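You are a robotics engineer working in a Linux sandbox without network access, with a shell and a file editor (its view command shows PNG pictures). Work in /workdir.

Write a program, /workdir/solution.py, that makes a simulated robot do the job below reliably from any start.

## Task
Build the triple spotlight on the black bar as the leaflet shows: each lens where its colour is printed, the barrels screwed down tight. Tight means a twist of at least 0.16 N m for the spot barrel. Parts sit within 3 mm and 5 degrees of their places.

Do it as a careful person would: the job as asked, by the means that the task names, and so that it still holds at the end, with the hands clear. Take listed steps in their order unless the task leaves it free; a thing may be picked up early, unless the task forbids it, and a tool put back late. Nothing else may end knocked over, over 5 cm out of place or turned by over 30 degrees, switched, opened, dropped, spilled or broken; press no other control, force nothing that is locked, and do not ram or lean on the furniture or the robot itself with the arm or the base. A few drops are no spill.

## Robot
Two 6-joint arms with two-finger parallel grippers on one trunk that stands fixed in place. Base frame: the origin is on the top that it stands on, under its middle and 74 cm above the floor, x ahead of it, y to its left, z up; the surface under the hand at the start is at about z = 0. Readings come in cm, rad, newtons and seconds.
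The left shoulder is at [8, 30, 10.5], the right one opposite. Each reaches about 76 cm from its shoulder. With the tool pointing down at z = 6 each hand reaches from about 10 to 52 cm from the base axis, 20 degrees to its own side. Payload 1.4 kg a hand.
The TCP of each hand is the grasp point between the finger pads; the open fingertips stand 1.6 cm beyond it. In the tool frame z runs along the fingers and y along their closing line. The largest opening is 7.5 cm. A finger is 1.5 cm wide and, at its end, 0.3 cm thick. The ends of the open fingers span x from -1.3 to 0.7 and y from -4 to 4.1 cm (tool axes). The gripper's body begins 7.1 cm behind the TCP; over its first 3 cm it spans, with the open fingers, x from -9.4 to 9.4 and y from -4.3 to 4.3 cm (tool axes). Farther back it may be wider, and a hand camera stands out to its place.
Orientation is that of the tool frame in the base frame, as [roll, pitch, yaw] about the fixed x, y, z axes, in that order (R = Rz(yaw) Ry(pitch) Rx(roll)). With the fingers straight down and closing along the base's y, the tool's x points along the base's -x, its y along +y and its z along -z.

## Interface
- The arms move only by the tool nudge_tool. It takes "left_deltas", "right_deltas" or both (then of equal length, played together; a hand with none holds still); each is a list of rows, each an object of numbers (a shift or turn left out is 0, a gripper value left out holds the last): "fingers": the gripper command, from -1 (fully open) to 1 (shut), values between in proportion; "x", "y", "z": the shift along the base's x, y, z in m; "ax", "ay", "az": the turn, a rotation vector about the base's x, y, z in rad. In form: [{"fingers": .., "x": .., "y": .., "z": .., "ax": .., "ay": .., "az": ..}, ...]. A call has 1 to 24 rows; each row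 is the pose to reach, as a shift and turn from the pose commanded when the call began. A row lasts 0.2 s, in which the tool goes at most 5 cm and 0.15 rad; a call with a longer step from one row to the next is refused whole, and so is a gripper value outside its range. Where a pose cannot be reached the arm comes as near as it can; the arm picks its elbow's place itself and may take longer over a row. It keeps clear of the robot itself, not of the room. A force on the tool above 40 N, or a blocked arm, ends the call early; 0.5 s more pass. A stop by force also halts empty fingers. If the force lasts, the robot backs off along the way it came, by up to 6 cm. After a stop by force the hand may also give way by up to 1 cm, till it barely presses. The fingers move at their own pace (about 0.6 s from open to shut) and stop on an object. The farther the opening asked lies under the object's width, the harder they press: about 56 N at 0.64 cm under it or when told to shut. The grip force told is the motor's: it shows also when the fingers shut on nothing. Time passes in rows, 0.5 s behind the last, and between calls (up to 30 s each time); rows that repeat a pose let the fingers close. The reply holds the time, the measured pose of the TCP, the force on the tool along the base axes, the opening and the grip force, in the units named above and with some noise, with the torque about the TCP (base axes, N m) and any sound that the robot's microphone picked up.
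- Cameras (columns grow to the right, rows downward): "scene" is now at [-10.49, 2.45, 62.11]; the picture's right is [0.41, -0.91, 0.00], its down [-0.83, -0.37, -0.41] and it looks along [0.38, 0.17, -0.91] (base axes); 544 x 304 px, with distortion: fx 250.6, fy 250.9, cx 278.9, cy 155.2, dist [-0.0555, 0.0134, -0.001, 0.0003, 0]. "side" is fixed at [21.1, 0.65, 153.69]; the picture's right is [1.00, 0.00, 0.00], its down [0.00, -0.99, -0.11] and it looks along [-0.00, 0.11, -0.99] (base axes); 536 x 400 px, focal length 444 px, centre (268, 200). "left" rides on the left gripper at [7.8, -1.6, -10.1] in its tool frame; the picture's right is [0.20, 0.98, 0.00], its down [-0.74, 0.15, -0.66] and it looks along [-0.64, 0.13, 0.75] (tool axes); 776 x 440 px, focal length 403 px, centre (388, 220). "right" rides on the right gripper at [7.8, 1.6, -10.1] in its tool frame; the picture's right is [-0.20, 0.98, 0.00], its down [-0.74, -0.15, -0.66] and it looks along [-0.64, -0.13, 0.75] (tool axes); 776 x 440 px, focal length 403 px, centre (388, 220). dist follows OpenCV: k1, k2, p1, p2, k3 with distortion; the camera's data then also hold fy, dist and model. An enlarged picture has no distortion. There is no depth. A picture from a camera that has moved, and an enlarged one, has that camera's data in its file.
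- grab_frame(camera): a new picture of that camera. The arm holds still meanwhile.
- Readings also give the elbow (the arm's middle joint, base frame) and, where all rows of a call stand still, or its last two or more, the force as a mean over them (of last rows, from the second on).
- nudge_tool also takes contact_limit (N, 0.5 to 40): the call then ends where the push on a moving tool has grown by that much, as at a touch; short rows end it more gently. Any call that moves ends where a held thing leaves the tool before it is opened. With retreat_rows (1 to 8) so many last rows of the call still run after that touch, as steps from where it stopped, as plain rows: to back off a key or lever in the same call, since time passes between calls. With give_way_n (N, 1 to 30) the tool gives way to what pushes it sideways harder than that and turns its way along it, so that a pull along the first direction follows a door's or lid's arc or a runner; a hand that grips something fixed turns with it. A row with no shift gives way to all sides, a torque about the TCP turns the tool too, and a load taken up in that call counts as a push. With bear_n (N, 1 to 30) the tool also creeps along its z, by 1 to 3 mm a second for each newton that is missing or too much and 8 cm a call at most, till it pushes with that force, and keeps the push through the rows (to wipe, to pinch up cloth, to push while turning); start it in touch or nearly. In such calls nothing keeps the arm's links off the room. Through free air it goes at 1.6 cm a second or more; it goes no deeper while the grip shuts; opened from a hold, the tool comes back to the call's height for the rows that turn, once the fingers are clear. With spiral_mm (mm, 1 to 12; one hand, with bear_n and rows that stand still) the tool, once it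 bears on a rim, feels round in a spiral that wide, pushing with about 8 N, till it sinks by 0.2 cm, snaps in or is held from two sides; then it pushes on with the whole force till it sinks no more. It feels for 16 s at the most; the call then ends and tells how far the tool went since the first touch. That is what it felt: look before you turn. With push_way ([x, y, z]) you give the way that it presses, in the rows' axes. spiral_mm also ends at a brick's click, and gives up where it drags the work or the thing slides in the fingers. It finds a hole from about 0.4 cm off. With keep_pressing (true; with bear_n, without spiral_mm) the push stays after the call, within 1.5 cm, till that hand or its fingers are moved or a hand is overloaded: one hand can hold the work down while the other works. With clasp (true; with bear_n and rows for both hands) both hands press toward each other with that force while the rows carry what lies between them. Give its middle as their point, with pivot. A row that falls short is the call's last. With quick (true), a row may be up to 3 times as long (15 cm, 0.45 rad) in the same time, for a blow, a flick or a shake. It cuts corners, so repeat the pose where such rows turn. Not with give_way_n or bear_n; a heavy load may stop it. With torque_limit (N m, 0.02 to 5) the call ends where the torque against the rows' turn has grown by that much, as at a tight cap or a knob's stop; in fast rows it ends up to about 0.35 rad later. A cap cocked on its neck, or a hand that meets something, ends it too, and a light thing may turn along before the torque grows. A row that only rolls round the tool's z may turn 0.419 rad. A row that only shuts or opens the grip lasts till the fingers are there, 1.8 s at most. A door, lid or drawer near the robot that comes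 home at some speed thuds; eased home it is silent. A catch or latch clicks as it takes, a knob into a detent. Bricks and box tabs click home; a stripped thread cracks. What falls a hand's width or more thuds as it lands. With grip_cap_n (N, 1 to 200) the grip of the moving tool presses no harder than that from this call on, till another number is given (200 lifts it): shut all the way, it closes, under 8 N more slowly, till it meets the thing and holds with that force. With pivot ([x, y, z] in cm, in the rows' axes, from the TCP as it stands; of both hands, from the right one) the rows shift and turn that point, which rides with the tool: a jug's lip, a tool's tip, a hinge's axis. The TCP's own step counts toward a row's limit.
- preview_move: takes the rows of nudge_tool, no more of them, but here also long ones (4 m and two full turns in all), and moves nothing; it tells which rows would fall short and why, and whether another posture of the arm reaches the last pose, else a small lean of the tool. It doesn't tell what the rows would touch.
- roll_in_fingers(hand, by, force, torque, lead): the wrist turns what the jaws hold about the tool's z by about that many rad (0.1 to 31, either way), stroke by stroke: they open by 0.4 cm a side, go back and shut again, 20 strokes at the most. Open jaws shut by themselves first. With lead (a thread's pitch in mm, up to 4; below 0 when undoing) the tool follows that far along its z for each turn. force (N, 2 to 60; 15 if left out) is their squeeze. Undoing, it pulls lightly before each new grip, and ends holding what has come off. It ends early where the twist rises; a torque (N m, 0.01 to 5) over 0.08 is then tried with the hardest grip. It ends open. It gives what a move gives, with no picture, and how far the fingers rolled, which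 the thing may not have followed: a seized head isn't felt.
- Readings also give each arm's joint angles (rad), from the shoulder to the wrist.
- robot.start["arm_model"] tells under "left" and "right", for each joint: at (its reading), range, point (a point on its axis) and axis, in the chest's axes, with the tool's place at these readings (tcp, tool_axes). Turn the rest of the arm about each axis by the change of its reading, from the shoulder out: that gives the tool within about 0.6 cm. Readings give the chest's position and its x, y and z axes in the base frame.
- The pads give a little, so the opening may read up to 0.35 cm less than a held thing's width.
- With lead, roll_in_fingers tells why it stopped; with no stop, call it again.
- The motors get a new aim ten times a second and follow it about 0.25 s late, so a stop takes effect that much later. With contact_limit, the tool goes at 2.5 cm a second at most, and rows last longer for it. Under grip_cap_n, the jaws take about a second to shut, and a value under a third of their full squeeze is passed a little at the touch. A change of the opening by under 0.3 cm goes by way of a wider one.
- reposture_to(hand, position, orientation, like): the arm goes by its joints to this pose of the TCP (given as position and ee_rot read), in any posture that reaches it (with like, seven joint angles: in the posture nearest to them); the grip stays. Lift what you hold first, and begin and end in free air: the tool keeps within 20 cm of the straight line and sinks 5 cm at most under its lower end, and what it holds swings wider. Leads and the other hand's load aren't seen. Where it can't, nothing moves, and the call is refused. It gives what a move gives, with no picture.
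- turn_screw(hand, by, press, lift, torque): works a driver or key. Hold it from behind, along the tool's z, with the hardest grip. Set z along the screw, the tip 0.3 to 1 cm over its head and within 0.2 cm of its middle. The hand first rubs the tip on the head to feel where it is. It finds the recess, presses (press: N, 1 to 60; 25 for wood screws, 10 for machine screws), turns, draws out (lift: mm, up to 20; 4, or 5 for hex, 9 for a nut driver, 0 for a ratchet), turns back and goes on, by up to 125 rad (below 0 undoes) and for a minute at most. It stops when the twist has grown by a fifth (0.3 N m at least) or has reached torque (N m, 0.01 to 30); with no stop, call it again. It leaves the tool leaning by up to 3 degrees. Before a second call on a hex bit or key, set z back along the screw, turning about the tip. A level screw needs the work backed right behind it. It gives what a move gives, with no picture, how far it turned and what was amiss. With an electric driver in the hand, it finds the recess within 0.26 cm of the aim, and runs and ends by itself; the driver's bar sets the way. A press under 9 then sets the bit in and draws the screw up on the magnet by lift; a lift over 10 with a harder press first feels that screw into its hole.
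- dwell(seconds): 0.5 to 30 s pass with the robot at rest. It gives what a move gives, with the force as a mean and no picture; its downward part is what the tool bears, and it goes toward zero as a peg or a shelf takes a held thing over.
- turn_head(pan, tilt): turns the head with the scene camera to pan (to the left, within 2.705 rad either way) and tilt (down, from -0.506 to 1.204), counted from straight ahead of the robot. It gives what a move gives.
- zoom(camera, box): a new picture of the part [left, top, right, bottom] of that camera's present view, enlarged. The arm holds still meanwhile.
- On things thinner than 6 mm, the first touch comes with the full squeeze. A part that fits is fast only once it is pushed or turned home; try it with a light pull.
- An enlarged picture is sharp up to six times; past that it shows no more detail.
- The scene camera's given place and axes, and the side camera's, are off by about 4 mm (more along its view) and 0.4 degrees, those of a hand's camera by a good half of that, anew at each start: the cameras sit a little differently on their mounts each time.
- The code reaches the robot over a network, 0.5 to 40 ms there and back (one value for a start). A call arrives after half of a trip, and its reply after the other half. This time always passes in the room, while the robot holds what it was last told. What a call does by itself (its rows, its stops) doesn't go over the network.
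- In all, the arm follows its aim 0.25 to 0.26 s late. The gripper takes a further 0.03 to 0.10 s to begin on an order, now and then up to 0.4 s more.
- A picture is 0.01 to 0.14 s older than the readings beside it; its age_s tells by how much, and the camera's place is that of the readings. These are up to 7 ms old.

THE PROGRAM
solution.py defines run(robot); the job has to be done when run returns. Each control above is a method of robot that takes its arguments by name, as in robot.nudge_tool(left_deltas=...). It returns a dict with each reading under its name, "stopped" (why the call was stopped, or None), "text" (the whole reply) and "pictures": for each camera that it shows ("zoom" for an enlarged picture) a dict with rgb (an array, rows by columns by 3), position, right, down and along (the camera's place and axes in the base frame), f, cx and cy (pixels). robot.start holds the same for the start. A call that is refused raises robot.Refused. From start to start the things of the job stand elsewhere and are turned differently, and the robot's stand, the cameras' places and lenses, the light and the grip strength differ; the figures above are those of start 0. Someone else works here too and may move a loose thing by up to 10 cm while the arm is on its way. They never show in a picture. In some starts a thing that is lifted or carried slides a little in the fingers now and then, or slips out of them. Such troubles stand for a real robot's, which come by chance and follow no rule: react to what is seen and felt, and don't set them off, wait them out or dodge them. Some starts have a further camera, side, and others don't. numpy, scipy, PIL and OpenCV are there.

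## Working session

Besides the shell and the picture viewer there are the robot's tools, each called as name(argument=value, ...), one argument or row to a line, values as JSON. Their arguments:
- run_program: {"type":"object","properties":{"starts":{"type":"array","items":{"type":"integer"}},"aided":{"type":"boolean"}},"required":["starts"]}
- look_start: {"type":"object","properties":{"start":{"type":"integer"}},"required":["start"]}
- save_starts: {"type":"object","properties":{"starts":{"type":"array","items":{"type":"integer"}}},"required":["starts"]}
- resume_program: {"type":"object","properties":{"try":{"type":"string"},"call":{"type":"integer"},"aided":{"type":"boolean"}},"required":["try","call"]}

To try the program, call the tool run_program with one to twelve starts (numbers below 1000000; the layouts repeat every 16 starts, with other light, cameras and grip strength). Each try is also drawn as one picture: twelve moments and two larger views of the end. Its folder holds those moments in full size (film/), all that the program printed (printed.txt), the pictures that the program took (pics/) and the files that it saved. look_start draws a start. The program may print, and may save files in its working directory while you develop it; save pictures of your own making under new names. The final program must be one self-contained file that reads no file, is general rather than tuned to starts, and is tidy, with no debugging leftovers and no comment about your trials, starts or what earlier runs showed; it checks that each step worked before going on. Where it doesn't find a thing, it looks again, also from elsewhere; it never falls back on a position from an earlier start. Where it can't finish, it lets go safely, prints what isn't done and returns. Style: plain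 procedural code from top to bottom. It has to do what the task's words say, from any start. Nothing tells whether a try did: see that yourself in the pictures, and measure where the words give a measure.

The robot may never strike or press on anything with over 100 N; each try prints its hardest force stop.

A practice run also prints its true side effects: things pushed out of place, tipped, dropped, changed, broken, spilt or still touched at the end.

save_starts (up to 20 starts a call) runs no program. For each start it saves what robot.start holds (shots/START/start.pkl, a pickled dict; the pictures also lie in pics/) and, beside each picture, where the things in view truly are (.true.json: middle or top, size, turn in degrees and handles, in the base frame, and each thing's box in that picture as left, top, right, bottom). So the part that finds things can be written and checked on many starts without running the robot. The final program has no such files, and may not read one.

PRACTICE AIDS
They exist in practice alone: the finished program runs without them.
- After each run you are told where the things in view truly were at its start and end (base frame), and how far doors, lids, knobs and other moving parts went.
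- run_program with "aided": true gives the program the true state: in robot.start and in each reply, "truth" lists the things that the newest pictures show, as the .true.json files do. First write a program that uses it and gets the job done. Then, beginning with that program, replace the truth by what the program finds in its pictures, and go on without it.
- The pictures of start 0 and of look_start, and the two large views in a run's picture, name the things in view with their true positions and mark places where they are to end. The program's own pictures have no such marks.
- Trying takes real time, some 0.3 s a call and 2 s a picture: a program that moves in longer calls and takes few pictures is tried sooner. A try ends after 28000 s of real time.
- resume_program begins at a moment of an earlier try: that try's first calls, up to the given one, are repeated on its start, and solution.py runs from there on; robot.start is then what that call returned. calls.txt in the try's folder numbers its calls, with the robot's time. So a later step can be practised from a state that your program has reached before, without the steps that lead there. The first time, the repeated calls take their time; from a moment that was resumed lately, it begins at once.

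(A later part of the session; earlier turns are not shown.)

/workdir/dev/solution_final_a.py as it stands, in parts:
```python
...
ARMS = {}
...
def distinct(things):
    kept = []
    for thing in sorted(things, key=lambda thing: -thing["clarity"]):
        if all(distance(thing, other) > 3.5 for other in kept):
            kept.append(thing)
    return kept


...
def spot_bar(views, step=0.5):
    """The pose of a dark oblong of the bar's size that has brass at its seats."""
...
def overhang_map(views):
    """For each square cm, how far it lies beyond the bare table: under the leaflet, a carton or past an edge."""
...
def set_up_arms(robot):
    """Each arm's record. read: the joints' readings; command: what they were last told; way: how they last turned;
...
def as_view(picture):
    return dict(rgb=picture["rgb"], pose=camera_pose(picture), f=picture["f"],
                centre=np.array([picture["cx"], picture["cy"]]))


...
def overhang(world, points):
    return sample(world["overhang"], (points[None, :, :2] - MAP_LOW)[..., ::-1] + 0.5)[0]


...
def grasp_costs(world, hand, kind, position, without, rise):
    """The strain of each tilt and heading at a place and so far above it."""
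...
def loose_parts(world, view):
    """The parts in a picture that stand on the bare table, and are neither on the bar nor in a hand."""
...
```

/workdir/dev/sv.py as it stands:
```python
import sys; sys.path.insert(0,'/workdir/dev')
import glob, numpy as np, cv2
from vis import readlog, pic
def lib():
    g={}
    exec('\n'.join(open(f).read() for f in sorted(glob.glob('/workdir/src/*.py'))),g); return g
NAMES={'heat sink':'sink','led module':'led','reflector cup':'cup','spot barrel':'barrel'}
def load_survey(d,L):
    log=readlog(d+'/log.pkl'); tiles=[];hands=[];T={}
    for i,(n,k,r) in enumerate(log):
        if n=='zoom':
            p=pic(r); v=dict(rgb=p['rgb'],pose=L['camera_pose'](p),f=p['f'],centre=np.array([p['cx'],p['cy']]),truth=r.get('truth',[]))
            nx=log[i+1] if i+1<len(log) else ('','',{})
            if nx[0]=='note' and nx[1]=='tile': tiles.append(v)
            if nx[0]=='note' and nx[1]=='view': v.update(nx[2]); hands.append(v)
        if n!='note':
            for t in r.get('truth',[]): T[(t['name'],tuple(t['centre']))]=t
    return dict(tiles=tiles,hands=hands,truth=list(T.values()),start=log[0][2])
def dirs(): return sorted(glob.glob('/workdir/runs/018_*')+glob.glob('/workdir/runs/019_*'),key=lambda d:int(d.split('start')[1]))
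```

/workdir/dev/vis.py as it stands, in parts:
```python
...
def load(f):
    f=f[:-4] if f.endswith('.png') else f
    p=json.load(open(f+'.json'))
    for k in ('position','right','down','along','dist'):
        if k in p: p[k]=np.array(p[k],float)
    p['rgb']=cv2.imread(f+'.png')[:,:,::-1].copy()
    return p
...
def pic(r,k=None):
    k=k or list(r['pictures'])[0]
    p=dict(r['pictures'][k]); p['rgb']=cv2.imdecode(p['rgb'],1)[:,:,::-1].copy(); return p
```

```bash
cd /workdir; ls dev; cat dev/trace.py dev/devlog.py; cat mont.py
```

```text
a1.py
a2.py
a27.py
a27b.py
a3.py
a4.py
a5.py
arm.py
b1.py
b2.py
b3.py
base.py
bench.py
bshow.py
c1.py
c10.py
c11.py
c12.py
c13.py
c2.py
c3.py
c4.py
c5.py
c6.py
c7.py
c8.py
c9.py
cal1.pkl
calls.py
ctx.sh
det.py
devlog.py
dims.py
dims2.py
ds.py
e1.py
e2.py
e3.py
e4.py
e5.py
ed.py
em.py
fing.py
g1.py
g2.py
h1.py
h2.py
ins.py
j1.py
j2.py
j3.py
j4.py
kin.py
lint.py
m1.py
mock.py
p27.py
p28.py
p30.py
pv.py
pv2.py
pv3.py
pv4.py
reach.py
replay.py
replay2.py
s1.py
solution_026.py
solution_033.py
solution_final_a.py
sp.py
src_022
src_024
src_025
src_025b
src_026
src_033
sv.py
t1.py
t10.py
t11.py
t12.py
t2.py
t3.py
t4.py
t5.py
t6.py
t7.py
t8.py
t8b.py
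t9.py
trace.py
trk.py
truth.py
vis.py
x1.py
x2.py
x3.py
x4.py
x5.py
x6.py
x7.py
y1.py


# ---- dev tracing
import time as _time, traceback as _tb
np.set_printoptions(precision=2, suppress=True, linewidth=200)
_T = dict(f=open('trace.txt', 'w'), robot=None, depth=0, n=0, view=None, items=[], tag='', t0=_time.time(), simt=0)
def _log(*a): print('%4d' % (_T['robot']._n if _T['robot'] else 0), ' ' * _T['depth'], *a, file=_T['f'], flush=True)
def _pv(T): return np.r_[T[:3, 3] * 10, np.degrees(turn_vector(T))].round(1)
def _bias(h): return np.r_[np.degrees(ARMS[h]['slant']), ARMS[h]['shift'] * 10].round(1)
def _flush():
    if _T['view'] is not None:
        im = _T['view']['rgb'][:, :, ::-1].copy()
        for key, (px, c) in _T['items'].items():
            col = (0, 255, 0) if key == 'bar' else (0, 0, 255)
            for q in px: cv2.circle(im, (int(q[0] * 16 - 8), int(q[1] * 16 - 8)), 18, col, -1, cv2.LINE_AA, 4)
        cv2.putText(im, ' '.join('%s %.2f' % (k, c) for k, (p, c) in _T['items'].items()), (3, 34), 0, .6, (0, 255, 255), 2)
        cv2.imwrite('o%04d.jpg' % _T['vn'], im, [cv2.IMWRITE_JPEG_QUALITY, 85])
    _T['view'] = None
def _note(view, key, group, P, c, blockers):
    if _T['view'] is not view: _flush(); _T.update(view=view, items={}, vn=_T['robot']._n)
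    if key not in _T['items'] or c > _T['items'][key][1]:
        _T['items'][key] = (project(view, visible_edges(view, group, P, blockers)[:, :3]), c)
    _T.setdefault('confs', []).append('%s %.2f' % (key, c))
_loc0 = locate
def locate(view, group, placed, centre, doubt, blockers=()):
    P, c = _loc0(view, group, placed, centre, doubt, blockers)
    if not _T.get('inpart'): _note(view, group[0][0], group, P, c, blockers)
    return P, c
_fp0 = fit_part
def fit_part(view, kind, *a, **k):
    _T['inpart'] = True; r = _fp0(view, kind, *a, **k); _T['inpart'] = False
    _note(view, kind, alone(kind), r[0], r[1], ()); return r
_fn0 = find_near
def find_near(view, *a):
    r = _fn0(view, *a); _T['part'] = (view, inverse(view['pose']) @ r[0]); return r
def _confs():
    s = ','.join(_T.get('confs', [])); _T['confs'] = []; return '[' + s + ']'
def _wrap(name, before=None, after=None):
    fn = globals()[name]
    def w(*a, **k):
        pre = before(*a, **k) if before else None
        if isinstance(pre, str): _log(name, pre)
        _T['depth'] += 1
        try: r = fn(*a, **k)
        except Setback as e:
            _log('!!', name, e, _confs()); _flush(); raise
        finally: _T['depth'] -= 1
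        if after: _log(name, *after(r, pre, *a, **k))
        return r
    globals()[name] = w
def _said(r): return [l for l in r['text'].split('\n') if l and not l.startswith(('left_', 'right_', 'left j', 'right j', 'chest', 'head', 'time', 'Picture', 'picture'))]
_send0 = send
def send(robot, hand, commands, **o):
    r = _send0(robot, hand, commands, **o); _T['simt'] = r['time']
    s = _said(r)
    if r['stopped'] or s or 'torque_limit' in o: _log('send', hand, o, 'F', r[hand + '_force'], 'M', r[hand + '_wrist_torque'], r['stopped'] or '', s or '')
    return r
_wrap('survey', lambda *a: '', lambda r, p, robot, w: (_confs(), w['colours'], _pv(w['bar']), [(t['kind'], *t['pose'][:2, 3].round().astype(int).tolist()) for t in w['loose']], dict(missing(w)), [len(s) for s in w['stacks']]))
_wrap('calibrate_mount', None, lambda r, p, robot, h: (h, r, _confs()))
_wrap('approach', lambda robot, w, m: '%s %s at %s seat %d spot %s cost %.1f tilt %g head %.2f->%.2f  t=%.0f real=%.0f' % (m['hand'], label(m['thing']), m['thing']['pose'][:2, 3].round(1), m['seat'], m['spot'], m['cost'], m['tilt'], m['heading'], m['end_heading'], _T['simt'], _time.time() - _T['t0']), lambda r, *a: (r,))
_wrap('sight_part', lambda robot, h, t, *a: t['pose'].copy(), lambda r, p, robot, h, t, *a: (r, _confs(), 'change', _pv(inverse(p) @ t['pose']), 'bias', _bias(h)))
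_wrap('grip', None, lambda r, p, robot, h, *k: (r, ARMS[h]['width']))
_wrap('measure', lambda robot, w, h, *a: (w['bar'].copy(), ARMS[h]['held']['pose'].copy()), lambda r, p, robot, w, h, *a: (_confs(), 'rel', _pv(r), 'inhand', _pv(inverse(p[1]) @ ARMS[h]['held']['pose']), 'bias', _bias(h)))
_wrap('inspect', None, lambda r, p, robot, w, h, seat, t: (_confs(), _pv(inverse(seat_pose(w, t['kind'], seat, t['end_yaw'])) @ _T['part'][0]['pose'] @ _T['part'][1]), 'bias', _bias(h)))
_wrap('sink_by', lambda robot, h, d, **k: tool_now(h)[2, 3], lambda r, p, robot, h, d, **k: ('%.2f went %.2f' % (d, p - tool_now(h)[2, 3]), 'F', r[h + '_force']))
for _n in ('draw_out', 'pick_up', 'mount', 'set_down', 'screw_down', 'withdraw'): _wrap(_n, lambda *a: '')
_wrap('way_out', None, lambda r, *a: (r,))
_wrap('vantage', None, lambda r, p, robot, w, h, t: (_pv(inverse(t) @ r)[:3],))
_wrap('plan_strokes', None, lambda r, *a: (r[0], r[1], len(r[2])))
_wrap('stroke', None, lambda r, p, robot, h, g, snug: (snug, r, [(t['yaw'], t['centre'][2]) for t in robot._last.get('truth', []) if t['name'] == 'spot barrel' and t['centre'][2] > 4]))
_run0 = run
def run(robot):
    robot = _Log(robot); _T['robot'] = robot
    try: _run0(robot)
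    except Exception: _log(_tb.format_exc()); raise
    finally: _flush(); _log('end t=%.0f real=%.0f' % (_T['simt'], _time.time() - _T['t0']))


class _Log:
    def __init__(self, robot):
        import pickle
        self._r = robot; self.start = robot.start; self.Refused = robot.Refused
        self._f = open('log.pkl', 'wb'); self._p = pickle; self._n = 0
        self._put('start', {}, robot.start)
    def _put(self, name, kw, r):
        q = dict(r)
        if 'pictures' in q:
            q['pictures'] = {k: dict(v, rgb=cv2.imencode('.jpg', v['rgb'][:, :, ::-1], [cv2.IMWRITE_JPEG_QUALITY, 97, cv2.IMWRITE_JPEG_SAMPLING_FACTOR, cv2.IMWRITE_JPEG_SAMPLING_FACTOR_444])[1]) for k, v in q['pictures'].items()}
        self._p.dump((name, kw, q), self._f); self._f.flush()
    def note(self, tag, **kw):
        self._p.dump(('note', tag, kw), self._f); self._f.flush()
    def __getattr__(self, name):
        fn = getattr(self._r, name)
        def call(**kw):
            import time; t = time.time(); r = fn(**kw); self._n += 1; self._last = r; self._put(name, kw, dict(r, real=(t, time.time()))); return r
        return call
import sys,cv2,numpy as np,os
def mont(files,out,cols=3,w=None,label=True):
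    ims=[cv2.imread(f) if isinstance(f,str) else f for f in files]
    if w: ims=[cv2.resize(i,(w,int(i.shape[0]*w/i.shape[1])),interpolation=cv2.INTER_AREA if w<i.shape[1] else cv2.INTER_CUBIC) for i in ims]
    H=max(i.shape[0] for i in ims); W=max(i.shape[1] for i in ims)
    rows=(len(ims)+cols-1)//cols
    M=np.zeros((rows*H,cols*W,3),np.uint8)
    for k,i in enumerate(ims):
        i=i.copy()
        if label and isinstance(files[k],str): cv2.putText(i,os.path.basename(files[k])[:-4],(3,14),0,0.5,(0,255,255),1)
        M[k//cols*H:k//cols*H+i.shape[0],k%cols*W:k%cols*W+i.shape[1]]=i
    cv2.imwrite(out,M)
if __name__=='__main__':
    mont(sys.argv[4:],sys.argv[1],int(sys.argv[2]),int(sys.argv[3]) or None)
```

```bash
cd /workdir; sed -n 120,146p runs/034_start306/calls.txt | cut -c1-200; P=runs/034_start306/pics; python3 mont.py /tmp/a.png 3 520 $P/132_zoom.png $P/135_zoom.png $P/137_zoom.png $P/164_zoom.png $P/165_zoom.png $P/176_zoom.png; P=runs/034_start300/pics; python3 mont.py /tmp/b.png 3 520 $P/130_zoom.png $P/131_zoom.png $P/133_zoom.png $P/134_zoom.png $P/155_zoom.png $P/156_zoom.png $P/151_zoom.png $P/000_side.png $P/000_left.png; ls runs/034_start306/pics | grep png | sed -n 70,110p | tr '\n' ' '
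```

```text
120 211.3 s nudge_tool
121 212.2 s nudge_tool
122 213.7 s nudge_tool
123 215.2 s nudge_tool
124 216.2 s nudge_tool
125 217.5 s nudge_tool
126 223.7 s nudge_tool
127 225.2 s nudge_tool
128 226.9 s turn_head
129 226.9 s zoom
130 226.9 s zoom
131 226.9 s zoom
132 228.3 s turn_head
133 228.3 s zoom
134 228.3 s zoom
135 228.3 s zoom
136 229.7 s turn_head
137 229.7 s zoom
138 229.8 s zoom
139 229.8 s zoom
140 231.2 s turn_head
141 231.2 s zoom
142 231.2 s zoom
143 231.2 s zoom
144 232.6 s turn_head
145 232.6 s zoom
146 232.6 s zoom
171_zoom.png 172_zoom.png 173_zoom.png 175_scene.png 176_zoom.png 178_zoom.png 183_zoom.png 187_zoom.png 190_zoom.png 194_zoom.png 198_zoom.png 203_zoom.png 209_zoom.png 214_zoom.png 217_zoom.png 220_zoom.png 224_zoom.png 229_zoom.png 234_zoom.png 239_zoom.png 242_zoom.png 250_zoom.png 251_zoom.png 252_zoom.png 254_zoom.png 255_zoom.png 256_zoom.png 258_zoom.png 259_zoom.png 260_zoom.png 262_zoom.png 263_zoom.png 264_zoom.png 266_zoom.png 267_zoom.png 268_zoom.png 270_scene.png 271_zoom.png 273_zoom.png 276_zoom.png 280_zoom.png 
```

View /tmp/a.png

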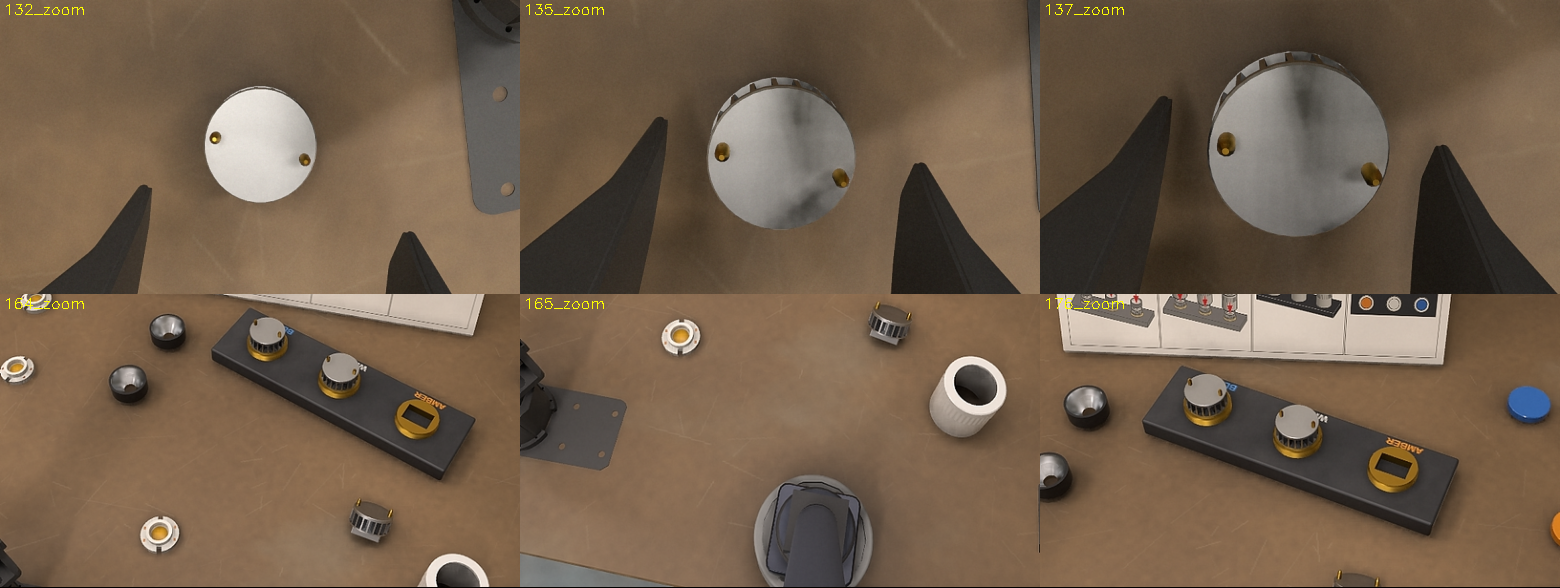

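View /tmp/b.png

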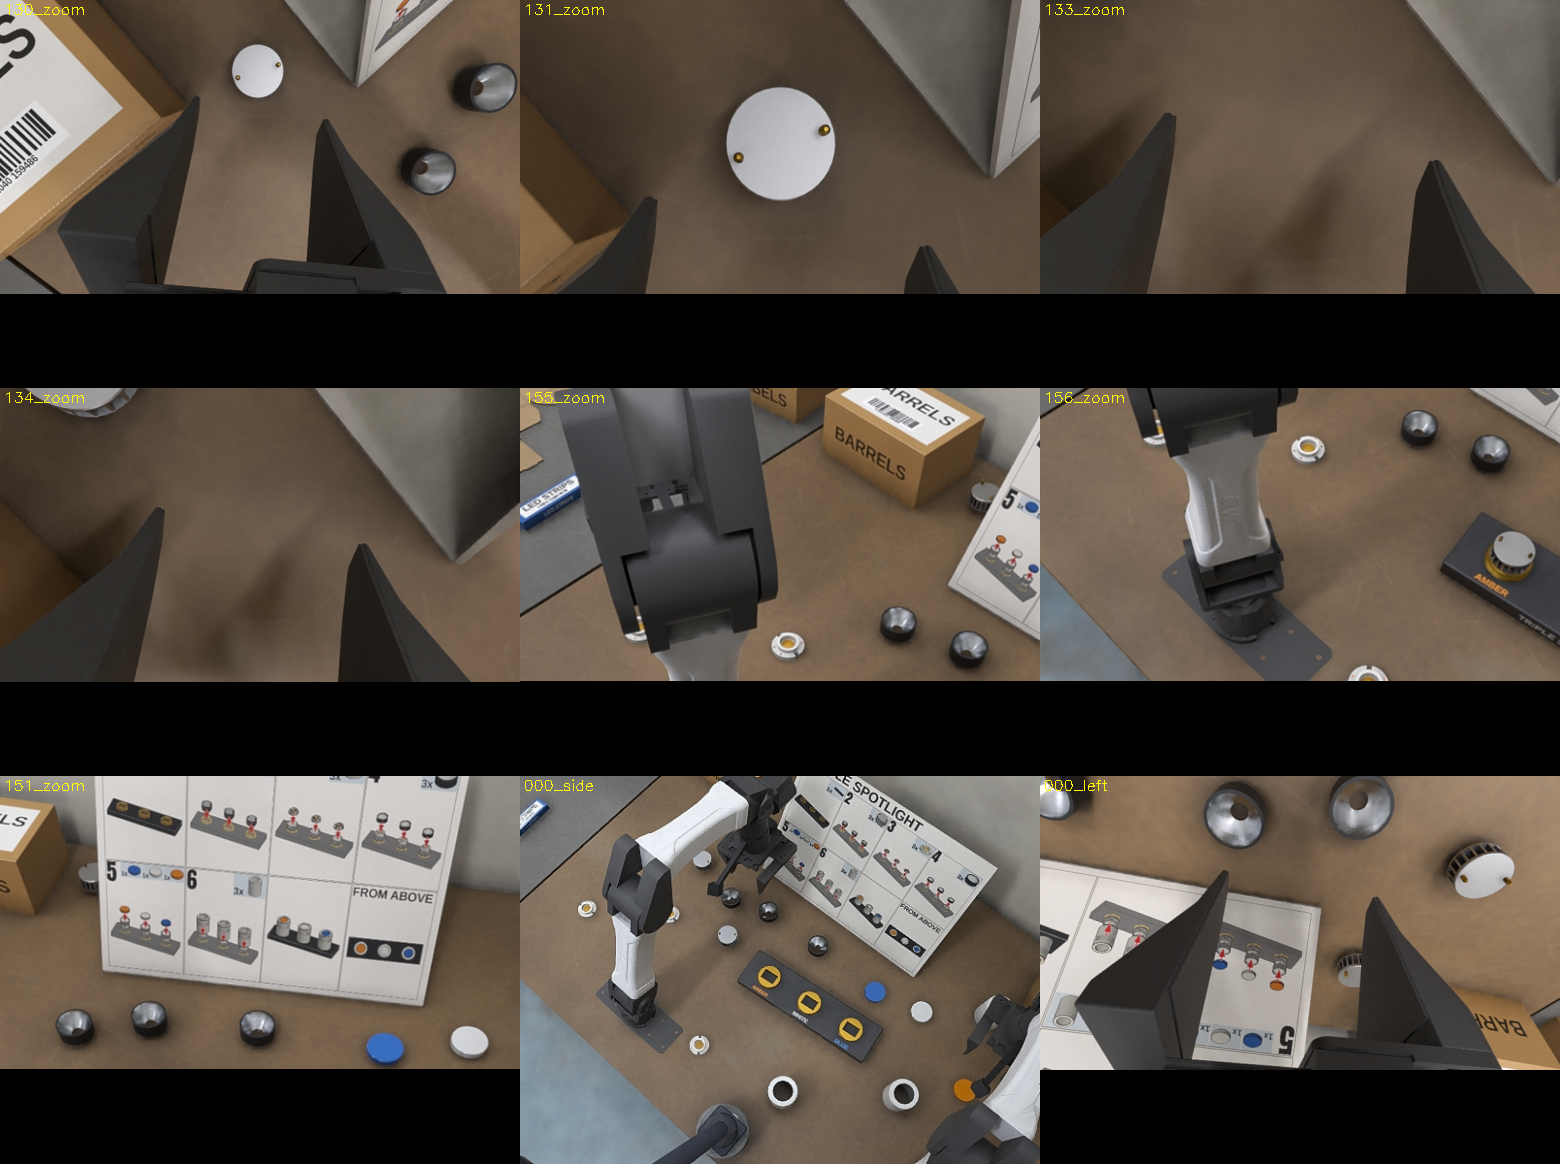

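```bash
cd /workdir; cat dev/p30.py; cat dev/vis.py | head -60; cat dev/base.py; sed -n 1,80p dev/mock.py; cat runs/034_start306/pics/164_zoom.json
```

```text
def run(robot):
    import re
    set_up_arms(robot)
    world = dict(loose=[], bar=None, colours=None, stacks=[[], [], []], overhang=np.full((1, 1), -10, np.float32))
    check_cameras(robot)
    lens = np.array([4.0, -21.4, 1.2]); h = 'right'
    def scan(heads, tilts, dz=0.0, side=0.0, width=6.6):
        origin = read_pose(h, ARMS[h]['command'])
        for tilt in tilts:
            line = []
            for head in heads:
                out = turn([0, 0, head])
                offs, rows = np.arange(4, -1.76, -0.25), []
                for off in offs:
                    t = grasp_pose('lens', lens + out @ [off, side, dz], head, tilt)
                    v = np.r_[(t - origin)[:3, 3] / 100, turn_vector(t @ inverse(origin)), 1 - width / 3.75]
                    rows.append(dict(zip(("x", "y", "z", "ax", "ay", "az", "fingers"), v.tolist())))
                try: r = robot.preview_move(right_deltas=rows)['text']
                except robot.Refused as e: r = 'REFUSED %s' % e
                m = re.findall(r'row (\d+): ([^;]*); short by ([\d.]+) cm and ([\d.]+)', r)
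                line.append('%.1f:%s' % (head, '%.2f%s' % (offs[int(m[0][0]) - 1] + float(m[0][2]), ('' if 'body' in m[0][1] else '(' + m[0][1][:14] + ')') + ('*' if m[0][0] == '1' else '')) if m else r[:20]))
            print('tilt', tilt, 'dz', dz, 'side', side, 'w', width, ' '.join(line))
    def go(head):
        T = grasp_pose('lens', lens + turn([0, 0, head]) @ [5, 0, 2.5], head, -0.6)
        travel(robot, world, h, T)
    go(0.9); scan((0.2, 0.5, 0.8, 1.1, 1.4), (-0.35, -0.5, -0.65, -0.75))
    go(2.8); heads = (2.1, 2.3, 2.5, 2.7, 2.9, 3.1, 3.4)
    scan(heads, (-0.5, -0.65, -0.72, -0.8, -0.9))
    scan(heads[1:5], (-0.65,), dz=1.0); scan(heads[1:5], (-0.65,), dz=-1.0); scan(heads[1:5], (-0.65,), width=0.0)
    scan(heads[1:5], (-0.65,), side=1.2); scan(heads[1:5], (-0.65,), side=-1.2)
import numpy as np, json, cv2
from scipy.spatial.transform import Rotation as Rot
from scipy import ndimage as ndi
from scipy.optimize import least_squares
def load(f):
    f=f[:-4] if f.endswith('.png') else f
    p=json.load(open(f+'.json'))
    for k in ('position','right','down','along','dist'):
        if k in p: p[k]=np.array(p[k],float)
    p['rgb']=cv2.imread(f+'.png')[:,:,::-1].copy()
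    return p
def axes(p): 
    R=np.array([p['right'],p['down'],p['along']]); u,s,v=np.linalg.svd(R); return u@v
def proj(p,P):
    d=(np.asarray(P,float)-p['position'])@axes(p).T
    x=d[...,0]/d[...,2]; y=d[...,1]/d[...,2]
    if 'dist' in p:
        k1,k2,p1,p2,k3=p['dist']; r2=x*x+y*y; k=1+r2*(k1+r2*(k2+r2*k3))
        x,y=x*k+2*p1*x*y+p2*(r2+2*x*x), y*k+p1*(r2+2*y*y)+2*p2*x*y
    return np.stack([p['cx']+p['f']*x,p['cy']+p.get('fy',p['f'])*y],-1)
def rect(p,c,z,half,res):
    g=np.arange(-half,half+1e-6,res)
    X,Y=np.meshgrid(-g,-g,indexing='ij')
    P=np.stack([c[0]+X,c[1]+Y,np.full(X.shape,z)],-1)
    uv=proj(p,P).astype(np.float32)-0.5
    return cv2.remap(p['rgb'],uv[...,0],uv[...,1],cv2.INTER_CUBIC)
import pickle
def readlog(f):
    out=[]
    with open(f,'rb') as fh:
        while True:
            try: out.append(pickle.load(fh))
            except (EOFError,pickle.UnpicklingError): break
    return out
def pic(r,k=None):
    k=k or list(r['pictures'])[0]
    p=dict(r['pictures'][k]); p['rgb']=cv2.imdecode(p['rgb'],1)[:,:,::-1].copy(); return p
import numpy as np, cv2
from scipy.spatial.transform import Rotation as Rot
DOWN=np.diag([-1.,1,-1])
CMD={}
def rv(v): return Rot.from_rotvec(v).as_matrix()
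def pose(r,h): return np.array(r[h+'_position']),Rot.from_euler('xyz',r[h+'_ee_rot']).as_matrix()
def repost(robot,h,P,R):
    r=robot.reposture_to(hand=h,position=[float(x) for x in P],orientation=Rot.from_matrix(R).as_euler('xyz').tolist())
    CMD[h]=(np.array(P,float),R.copy()); return r
def move(robot,h,P,R=None,fingers=None,step=3.0,hold=0,**kw):
    P0,R0=CMD[h]; P=np.array(P,float); R=R0 if R is None else R
    w=Rot.from_matrix(R@R0.T).as_rotvec(); d=P-P0
    n=max(1,int(np.ceil(max(np.linalg.norm(d)/step,np.linalg.norm(w)/0.14))))
    if n+hold>24:
        move(robot,h,P0+d/2,rv(w/2)@R0,fingers,step,**kw); return move(robot,h,P,R,fingers,step,hold,**kw)
    rows=[]
    for k in list(range(1,n+1))+[n]*hold:
        s=k/n; row=dict(zip(['x','y','z','ax','ay','az'],[float(v) for v in np.r_[d*s/100,w*s]]))
        if fingers is not None: row['fingers']=fingers
        rows.append(row)
    r=robot.nudge_tool(**{h+'_deltas':rows},**kw)
    CMD[h]=(P,R.copy())
    if r['stopped']: print('STOPPED',r['stopped'])
    return r
def show(r,h,tag=''):
    P,R=pose(r,h); print(tag,'t',r['time'],'P',P,'dP',(P-CMD[h][0]).round(2),'dR',np.degrees(Rot.from_matrix(R@CMD[h][1].T).as_rotvec()).round(2),'F',r[h+'_force'],'T',r[h+'_wrist_torque'],'w',r[h+'_grip_width'],r[h+'_gripper_force'],r['stopped'])
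"""mock.py seed layouts...: runs the program on a kinematic stand-in and checks the paths."""
import os; os.environ['OMP_NUM_THREADS']=os.environ['OPENBLAS_NUM_THREADS']='1'
from sv import *
import pickle,time,multiprocessing as mp
np.set_printoptions(precision=1,suppress=True,linewidth=200); cv2.setNumThreads(1)
D=pickle.load(open('/tmp/surveys.pkl','rb'))
def one(a):
    seed,s=a; L=lib(); globals().update(L); S=D[s]; rng=np.random.default_rng(seed*100+s); t0=time.time(); out=[]; W={}; worst={}
    class R:
        start=dict(S['start'],pictures={k:pic(S['start'],k) for k in S['start']['pictures']})
        class Refused(Exception): pass
    def note(k,v,what):
        if v<worst.get(k,(99,))[0]: worst[k]=(v,what)
    def send(robot,h,commands,**o):
        A=ARMS[h]; f=sys._getframe(1); names=[]
        while f and len(names)<4: names.append(f.f_code.co_name); f=f.f_back
        what='%s %s %s'%(h[0],W.get('move',''),'<'.join(n for n in names if n not in('follow','run','one','glide')))
        for c in commands:
            d=c-A['read']; j=np.where(d>LAG_RISING,c-LAG_RISING,np.where(d<-LAG_FALLING,c+LAG_FALLING,A['read'])); A['read']=j
            if 'w' not in W or not W['w']['loose']: continue
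            w=W['w']; pts=hand_points(A['width']); T=tool_pose(h,j); P=carry(T,pts)
            note('arm',gap_to_upper_arm(h,j,pts),what); note('body',clearances(P,np.array(robot_columns(h))).min(),what)
            note('room',10*joint_room(j),what)
            e=A['shoulder']+turn([0,0,j[0]])@[2+26.4*np.sin(j[1]),0,0]
            note('rack',np.hypot(max(0,e[0]+1),max(0,43-abs(e[1]))),what)
            if 'travel' in names or 'withdraw' in names:
                C=columns_of(w,h)[len(robot_columns(h)):]
                if T[2,3]>5.5+7*(abs(clearances(T[None,:3,3]*[1,1,0],C)[0])<1 ): note('things',clearances(P,C).min(),what)
                if A['held'] and T[2,3]>8: note('load',clearances(carry(T@A['held']['pose'],circle(extent(A['held']['kind'])[0],0)[:,:3]),C).min(),what)
            for t in S['truth']:
                if 'carton' in t['name']: note('carton',(np.abs(carry(inverse(upright(t['centre'],np.radians(t['yaw']))),P))-np.array(t['size'])/2).max(1).min(),what)
        A['command']=commands[-1]; A['width']=A['held']['width'] if A['held'] else 3.75*(1-A['fingers']); W['calls']=W.get('calls',0)+1
        W['rows']=W.get('rows',0)+len(commands)
        if names[0]=='sink_by':
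            floor=W.get('floor')
            if A['held'] and floor is not None:
                z=(tool_now(h)@A['held']['pose'])[2,3]
                if z<floor: A['read']=nearest_joints(h,raised(tool_now(h),floor-z))
        return dict(stopped=None,text='')
    def survey(robot,w):
        W['w']=w
        if w['bar'] is not None: return
        w.update(overhang=overhang_map(S['tiles']),colours=['amber','white','blue'])
        for t in S['truth']:
            P=upright([*t['centre'][:2]+rng.normal(size=2)*0.4,0],np.radians(t.get('yaw',0)))
            if t['name']=='ceiling bar': w['bar']=P
            elif (t['name'] in NAMES or t['name'].endswith('lens')) and t['centre'][:2]!=[43.8,-28.0]: w['loose'].append(dict(kind=NAMES.get(t['name'],'lens'),colour=t['name'].split()[0] if t['name'].endswith('lens') else None,pose=P,relays=0))
        for h in HANDS: ARMS[h]['errors']={(0,0):(rng.normal(size=3)*0.4,rng.normal(size=3)*[0.03,0.06,0.03])}; expect_error(h,np.zeros(3))
    def grip(robot,h,kind,f=0): ARMS[h]['width']=2*extent(kind)[0]; return True
    def measure(robot,w,h,seat,doubt=0):
        H=ARMS[h]['held']; W['floor']=PARTS[H['kind']]['seat']+0.5*(H['kind']=='barrel'); return inverse(seat_pose(w,H['kind'],seat,H['end_yaw']))@tool_now(h)@H['pose']
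    ap=approach
    def approach_(robot,w,m):
        W['move']='%s(%.0f,%.0f)t%g'%(m['thing']['kind'],*m['thing']['pose'][:2,3],m['tilt']); W['floor']=0
        out.append('%s%s%.1f'%(m['hand'][0],'' if m['spot'] is None else '>',m['cost'])); return ap(robot,w,m)
    def stroke(robot,h,grasps,snug):
        follow(robot,h,[nearest_joints(h,g) for g in grasps+grasps[::-1]]); W['move']='screw'
        return 1.0 if max(t for t,k in zip(W['w']['turned'],W['w']['tight']) if not k)>14 else 0
    L.update(send=send,survey=survey,grip=grip,measure=measure,approach=approach_,stroke=stroke,sweep=lambda *a:[],calibrate_mount=lambda *a:True,hand_view=lambda *a:{},
             whereabouts=lambda w,v,t:[t['pose']],sight_part=lambda *a:True,parts_near=lambda *a:[],inspect=lambda r,w,h,s,t:w['stacks'][s].append(t['kind']),
             strike_off_strays=lambda *a:0,find_bar=lambda *a:(0,0),print=lambda x:out.append('['+x+' @'+W.get('move','')+']') if 'built' not in x else 0)
    run(R)
    lim=dict(arm=0.6,body=0.6,room=0.1,rack=7.5,things=1.0,load=1.0,carton=1.5)
    return '%d %.0fs rows %d %s\n'%(s,time.time()-t0,W['rows'],' '.join(out))+''.join('      %s %.1f %s\n'%(k,*v) for k,v in worst.items() if v[0]<lim[k])
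if __name__=='__main__':
    with mp.Pool(2) as p:
        for r in p.imap(one,[(int(sys.argv[1]),int(a)) for a in sys.argv[2:] or D]): print(r,end='',flush=True)
{"position": [-9.16, 1.26, 62.99], "right": [0.1818, -0.9833, 0.0], "down": [-0.8333, -0.1541, -0.5309], "along": [0.522, 0.0965, -0.8475], "f": 683.7, "cx": 271.7, "cy": 154.0, "age_s": 0.044}
```

```bash
cd /workdir; P=runs/034_start306/pics; python3 mont.py /tmp/a.png 4 400 $P/178_zoom.png $P/183_zoom.png $P/187_zoom.png $P/190_zoom.png $P/194_zoom.png $P/198_zoom.png $P/203_zoom.png $P/209_zoom.png $P/214_zoom.png $P/217_zoom.png $P/220_zoom.png $P/224_zoom.png $P/229_zoom.png $P/234_zoom.png $P/239_zoom.png $P/242_zoom.png; python3 - <<'E'
import cv2
P='/workdir/runs/034_start306/pics/'
a=cv2.imread(P+'164_zoom.png'); b=cv2.imread(P+'165_zoom.png'); print(a.shape)
s=a.shape[1]/520
def crop(im,x,y): 
    x,y=int(x*s),int(y*s); r=int(32*s); return cv2.resize(im[max(0,y-r):y+r,x-r:x+r],(500,500),interpolation=cv2.INTER_CUBIC)
cv2.imwrite('/tmp/b.png',cv2.hconcat([crop(a,371,226),crop(b,369,33)]))
E
```

```text
(307, 544, 3)
```

View /tmp/a.png

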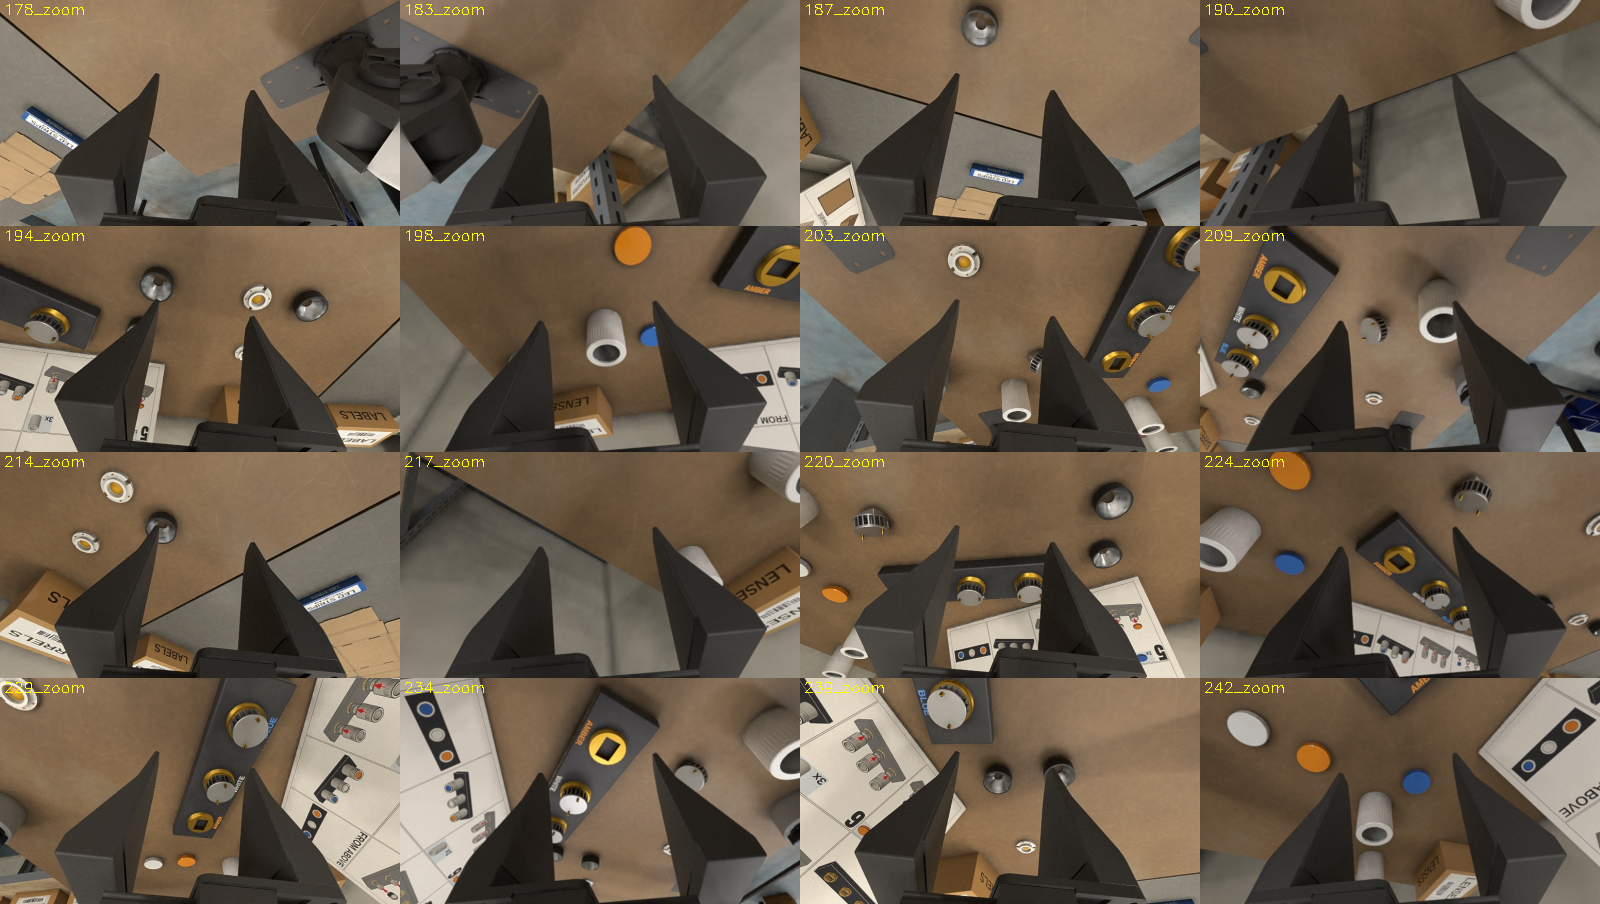

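View /tmp/b.png

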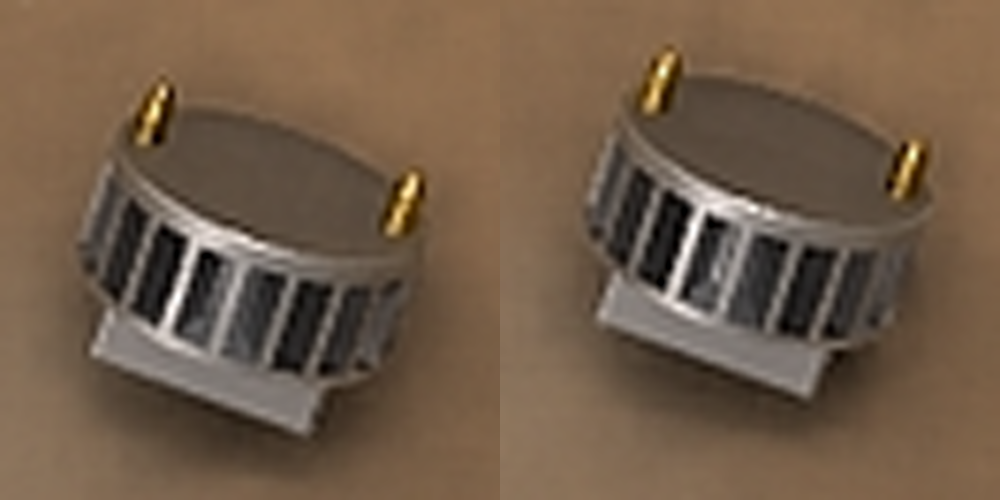

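```bash
cd /workdir; grep -H "slipped\|does not show\|does not sit" runs/*/printed.txt | sed 's/printed.txt//' | cut -c1-110; echo; for r in 025 026 029 032 033 034; do echo $r $(ls -d runs/${r}_* 2>/dev/null | wc -l); done; cat dev/sv.py dev/truth.py; ls /tmp/surveys.pkl; sed -n 1,12p runs/034_start306/calls.txt; sed -n 108,127p runs/034_start306/calls.txt
```

```text
runs/022_start49/:Looking again, as a sink slipped out of the left hand.
runs/022_start49/:Looking again, as a barrel does not show on the bar.
runs/022_start49/:Looking again, as a barrel does not show on the bar.
runs/022_start49/:Looking again, as a barrel does not show on the bar.
runs/022_start50/:Looking again, as a sink slipped out of the left hand.
runs/022_start50/:Looking again, as a barrel does not show on the bar.
runs/022_start50/:Looking again, as a barrel does not show on the bar.
runs/022_start50/:Looking again, as a barrel does not show on the bar.
runs/022_start50/:Looking again, as a barrel does not show on the bar.
runs/022_start53/:Looking again, as a sink slipped out of the left hand.
runs/022_start54/:Looking again, as a led slipped out of the right hand.
runs/022_start54/:Looking again, as a barrel does not show on the bar.
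runs/022_start59/:Looking again, as a lens does not sit as it should.
runs/022_start61/:Looking again, as a cup does not show on the bar.
runs/024_start66/:Looking again, as a sink slipped out of the left hand.
runs/024_start66/:A lens does not sit as it should and is taken again.
runs/024_start71/:Looking again, as a barrel does not show in the fingers.
runs/024_start73/:Looking again, as a sink slipped out of the left hand.
runs/026_start102/:Looking again, as a cup slipped out of the left hand.
runs/033_start119/:Looking again, as a sink slipped out of the left hand.
runs/033_start267/:Looking again, as a sink slipped out of the left hand.
runs/034_start306/:Looking again, as a sink slipped out of the left hand.
runs/034_start315/:Looking again, as a led slipped out of the left hand.

025 12
026 12
029 3
032 5
033 12
034 12
import sys; sys.path.insert(0,'/workdir/dev')
import glob, numpy as np, cv2
from vis import readlog, pic
def lib():
    g={}
    exec('\n'.join(open(f).read() for f in sorted(glob.glob('/workdir/src/*.py'))),g); return g
NAMES={'heat sink':'sink','led module':'led','reflector cup':'cup','spot barrel':'barrel'}
def load_survey(d,L):
    log=readlog(d+'/log.pkl'); tiles=[];hands=[];T={}
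    for i,(n,k,r) in enumerate(log):
        if n=='zoom':
            p=pic(r); v=dict(rgb=p['rgb'],pose=L['camera_pose'](p),f=p['f'],centre=np.array([p['cx'],p['cy']]),truth=r.get('truth',[]))
            nx=log[i+1] if i+1<len(log) else ('','',{})
            if nx[0]=='note' and nx[1]=='tile': tiles.append(v)
            if nx[0]=='note' and nx[1]=='view': v.update(nx[2]); hands.append(v)
        if n!='note':
            for t in r.get('truth',[]): T[(t['name'],tuple(t['centre']))]=t
    return dict(tiles=tiles,hands=hands,truth=list(T.values()),start=log[0][2])
def dirs(): return sorted(glob.glob('/workdir/runs/018_*')+glob.glob('/workdir/runs/019_*'),key=lambda d:int(d.split('start')[1]))
import sys; sys.path.insert(0,'/workdir/dev')
from vis import *
log=readlog('/workdir/runs/'+sys.argv[1]+'/log.pkl'); a,b=int(sys.argv[2]),int(sys.argv[3]); pat=sys.argv[4] if len(sys.argv)>4 else ''
last=None
for i,(n,k,r) in enumerate(log):
    if a<=i<=b and n!='note':
        t=sorted((x['name'][-6:],tuple(x.get('centre',x.get('top'))),x.get('yaw')) for x in r.get('truth',[]) if pat in x['name'])
        if t!=last and t: print(i,n,t); last=t
/tmp/surveys.pkl
1 1.9 s turn_head
2 1.9 s zoom
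3 1.9 s zoom
4 4.4 s turn_head
5 4.4 s zoom
6 4.4 s zoom
7 6.4 s nudge_tool
8 6.4 s zoom
9 8.7 s nudge_tool
10 8.7 s zoom
11 9.9 s nudge_tool
12 11.2 s nudge_tool
108 184.4 s nudge_tool
109 184.4 s zoom
110 184.7 s zoom
111 189.0 s nudge_tool
112 189.0 s zoom
113 192.1 s nudge_tool
114 192.1 s zoom
115 193.5 s nudge_tool
116 195.6 s nudge_tool
117 197.3 s nudge_tool
118 203.4 s nudge_tool
119 208.8 s nudge_tool
120 211.3 s nudge_tool
121 212.2 s nudge_tool
122 213.7 s nudge_tool
123 215.2 s nudge_tool
124 216.2 s nudge_tool
125 217.5 s nudge_tool
126 223.7 s nudge_tool
127 225.2 s nudge_tool
```

```bash
cd /workdir/dev; cat > off.py <<'E'
"""offline helpers on a run's pics folder"""
from sv import *
from vis import load
import pickle
np.set_printoptions(precision=2,suppress=True,linewidth=220)
L=lib(); globals().update(L)
def start_of(d='/workdir/runs/033_start108'):
    import pickle
    with open(d+'/log.pkl','rb') as fh: s=pickle.load(fh)[2]
    class R: start=dict(s,pictures={k:pic(s,k) for k in s['pictures']})
    return R
def V(run,n): return as_view(load('/workdir/runs/%s/pics/%03d_zoom'%(run,n)))
def world_of(run,nums,first,stacks):
    views=[V(run,n) for n in nums]; fv=[V(run,n) for n in first]
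    w=dict(loose=[],bar=spot_bar(views),colours=['amber','white','blue'],stacks=stacks,turned=[0.]*3,tight=[False]*3,overhang=overhang_map(fv+views),setbacks=0)
    w['first views']=fv
    w['loose']=distinct([t for v in views for t in loose_parts(w,v)])
    return w,views
set_up_arms(start_of())
E
cat > f1.py <<'E'
from off import *
w,views=world_of('034_start300',[143,144,145,147,148,149,151,152,153,155,156,157,159,160,161],[2,3,5,6],[['sink'],[],['sink']])
print(w['bar'][:3,3],[(t['kind'],t['pose'][:2,3].round(1).tolist()) for t in w['loose']])
for p in ((64.9,38.7,0),(55.7,38.7,0)):
  for sl in (0,0.05,0.1,-0.05):
    ARMS['left']['slant']=np.array([0,sl,0.])
    c=grasp_costs(w,'left','sink',np.array(p,float),None,2.5); print(p,sl,c.min(1))
cv2.imwrite('/tmp/a.png',cv2.resize(np.clip(128+w['overhang']*12,0,255).astype(np.uint8)[::-1,::-1],None,fx=6,fy=6,interpolation=cv2.INTER_NEAREST))
print(overhang(w,np.array([[64.9,38.7,0],[60,38,0],[55,37,0]])))
E
python3 f1.py; cd ..; P=runs/034_start300/pics; python3 mont.py /tmp/b.png 3 520 $P/165_zoom.png $P/171_zoom.png $P/172_zoom.png $P/174_zoom.png $P/176_zoom.png $P/177_zoom.png; sed -n 100,150p runs/034_start300/calls.txt | tr '\n' ';'
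```

```text
[30.   3.5  0. ] [('barrel', [12.7, -4.0]), ('barrel', [27.2, -21.6]), ('lens', [44.6, -14.9]), ('barrel', [53.3, -26.2]), ('lens', [41.7, -5.0]), ('led', [26.2, 40.5]), ('led', [15.1, 55.6]), ('lens', [37.2, -31.0]), ('led', [8.9, 15.4]), ('cup', [41.5, 10.6]), ('cup', [40.7, 23.9]), ('cup', [37.7, 32.7]), ('sink', [64.9, 39.1])]
(64.9, 38.7, 0) 0 [  inf   inf   inf   inf   inf 11.96   inf   inf   inf   inf]
(64.9, 38.7, 0) 0.05 [  inf   inf   inf   inf   inf 11.06   inf   inf   inf   inf]
(64.9, 38.7, 0) 0.1 [  inf   inf   inf   inf   inf 10.73   inf   inf   inf 12.57]
(64.9, 38.7, 0) -0.05 [inf inf inf inf inf inf inf inf inf inf]
(55.7, 38.7, 0) 0 [ inf  inf  inf 7.66 5.46 2.21 2.08 1.06 0.99 0.9 ]
(55.7, 38.7, 0) 0.05 [5.01  inf  inf 6.63 4.02 2.14 1.75 1.02 0.99 0.9 ]
(55.7, 38.7, 0) 0.1 [3.25 6.41 7.07 5.91 3.17 1.48 1.75 1.02 0.99 0.9 ]
(55.7, 38.7, 0) -0.05 [  inf   inf   inf  7.95  6.3   3.72 12.17  1.06  1.03  0.9 ]
[ 1.54 -2.   -2.24]
100 155.2 s nudge_tool;101 155.2 s zoom;102 156.9 s nudge_tool;103 166.3 s nudge_tool;104 171.7 s nudge_tool;105 177.0 s nudge_tool;106 181.0 s nudge_tool;107 181.0 s zoom;108 181.2 s zoom;109 185.7 s nudge_tool;110 185.8 s zoom;111 186.2 s zoom;112 187.7 s nudge_tool;113 190.0 s nudge_tool;114 191.0 s nudge_tool;115 192.3 s nudge_tool;116 198.0 s nudge_tool;117 199.8 s turn_head;118 199.8 s zoom;119 199.8 s zoom;120 199.9 s zoom;121 201.3 s turn_head;122 201.3 s zoom;123 201.3 s zoom;124 201.4 s zoom;125 202.8 s turn_head;126 202.8 s zoom;127 202.9 s zoom;128 202.9 s zoom;129 204.3 s turn_head;130 204.4 s zoom;131 204.4 s zoom;132 204.4 s zoom;133 205.9 s turn_head;134 205.9 s zoom;135 205.9 s zoom;136 206.0 s zoom;137 208.7 s turn_head;138 208.7 s grab_frame;139 208.8 s zoom;140 214.1 s nudge_tool;141 215.4 s nudge_tool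;142 216.3 s nudge_tool;143 217.7 s nudge_tool;144 219.7 s turn_head;145 219.7 s zoom;146 219.7 s zoom;147 219.8 s zoom;148 221.2 s turn_head;149 221.2 s zoom;150 221.2 s zoom;
```

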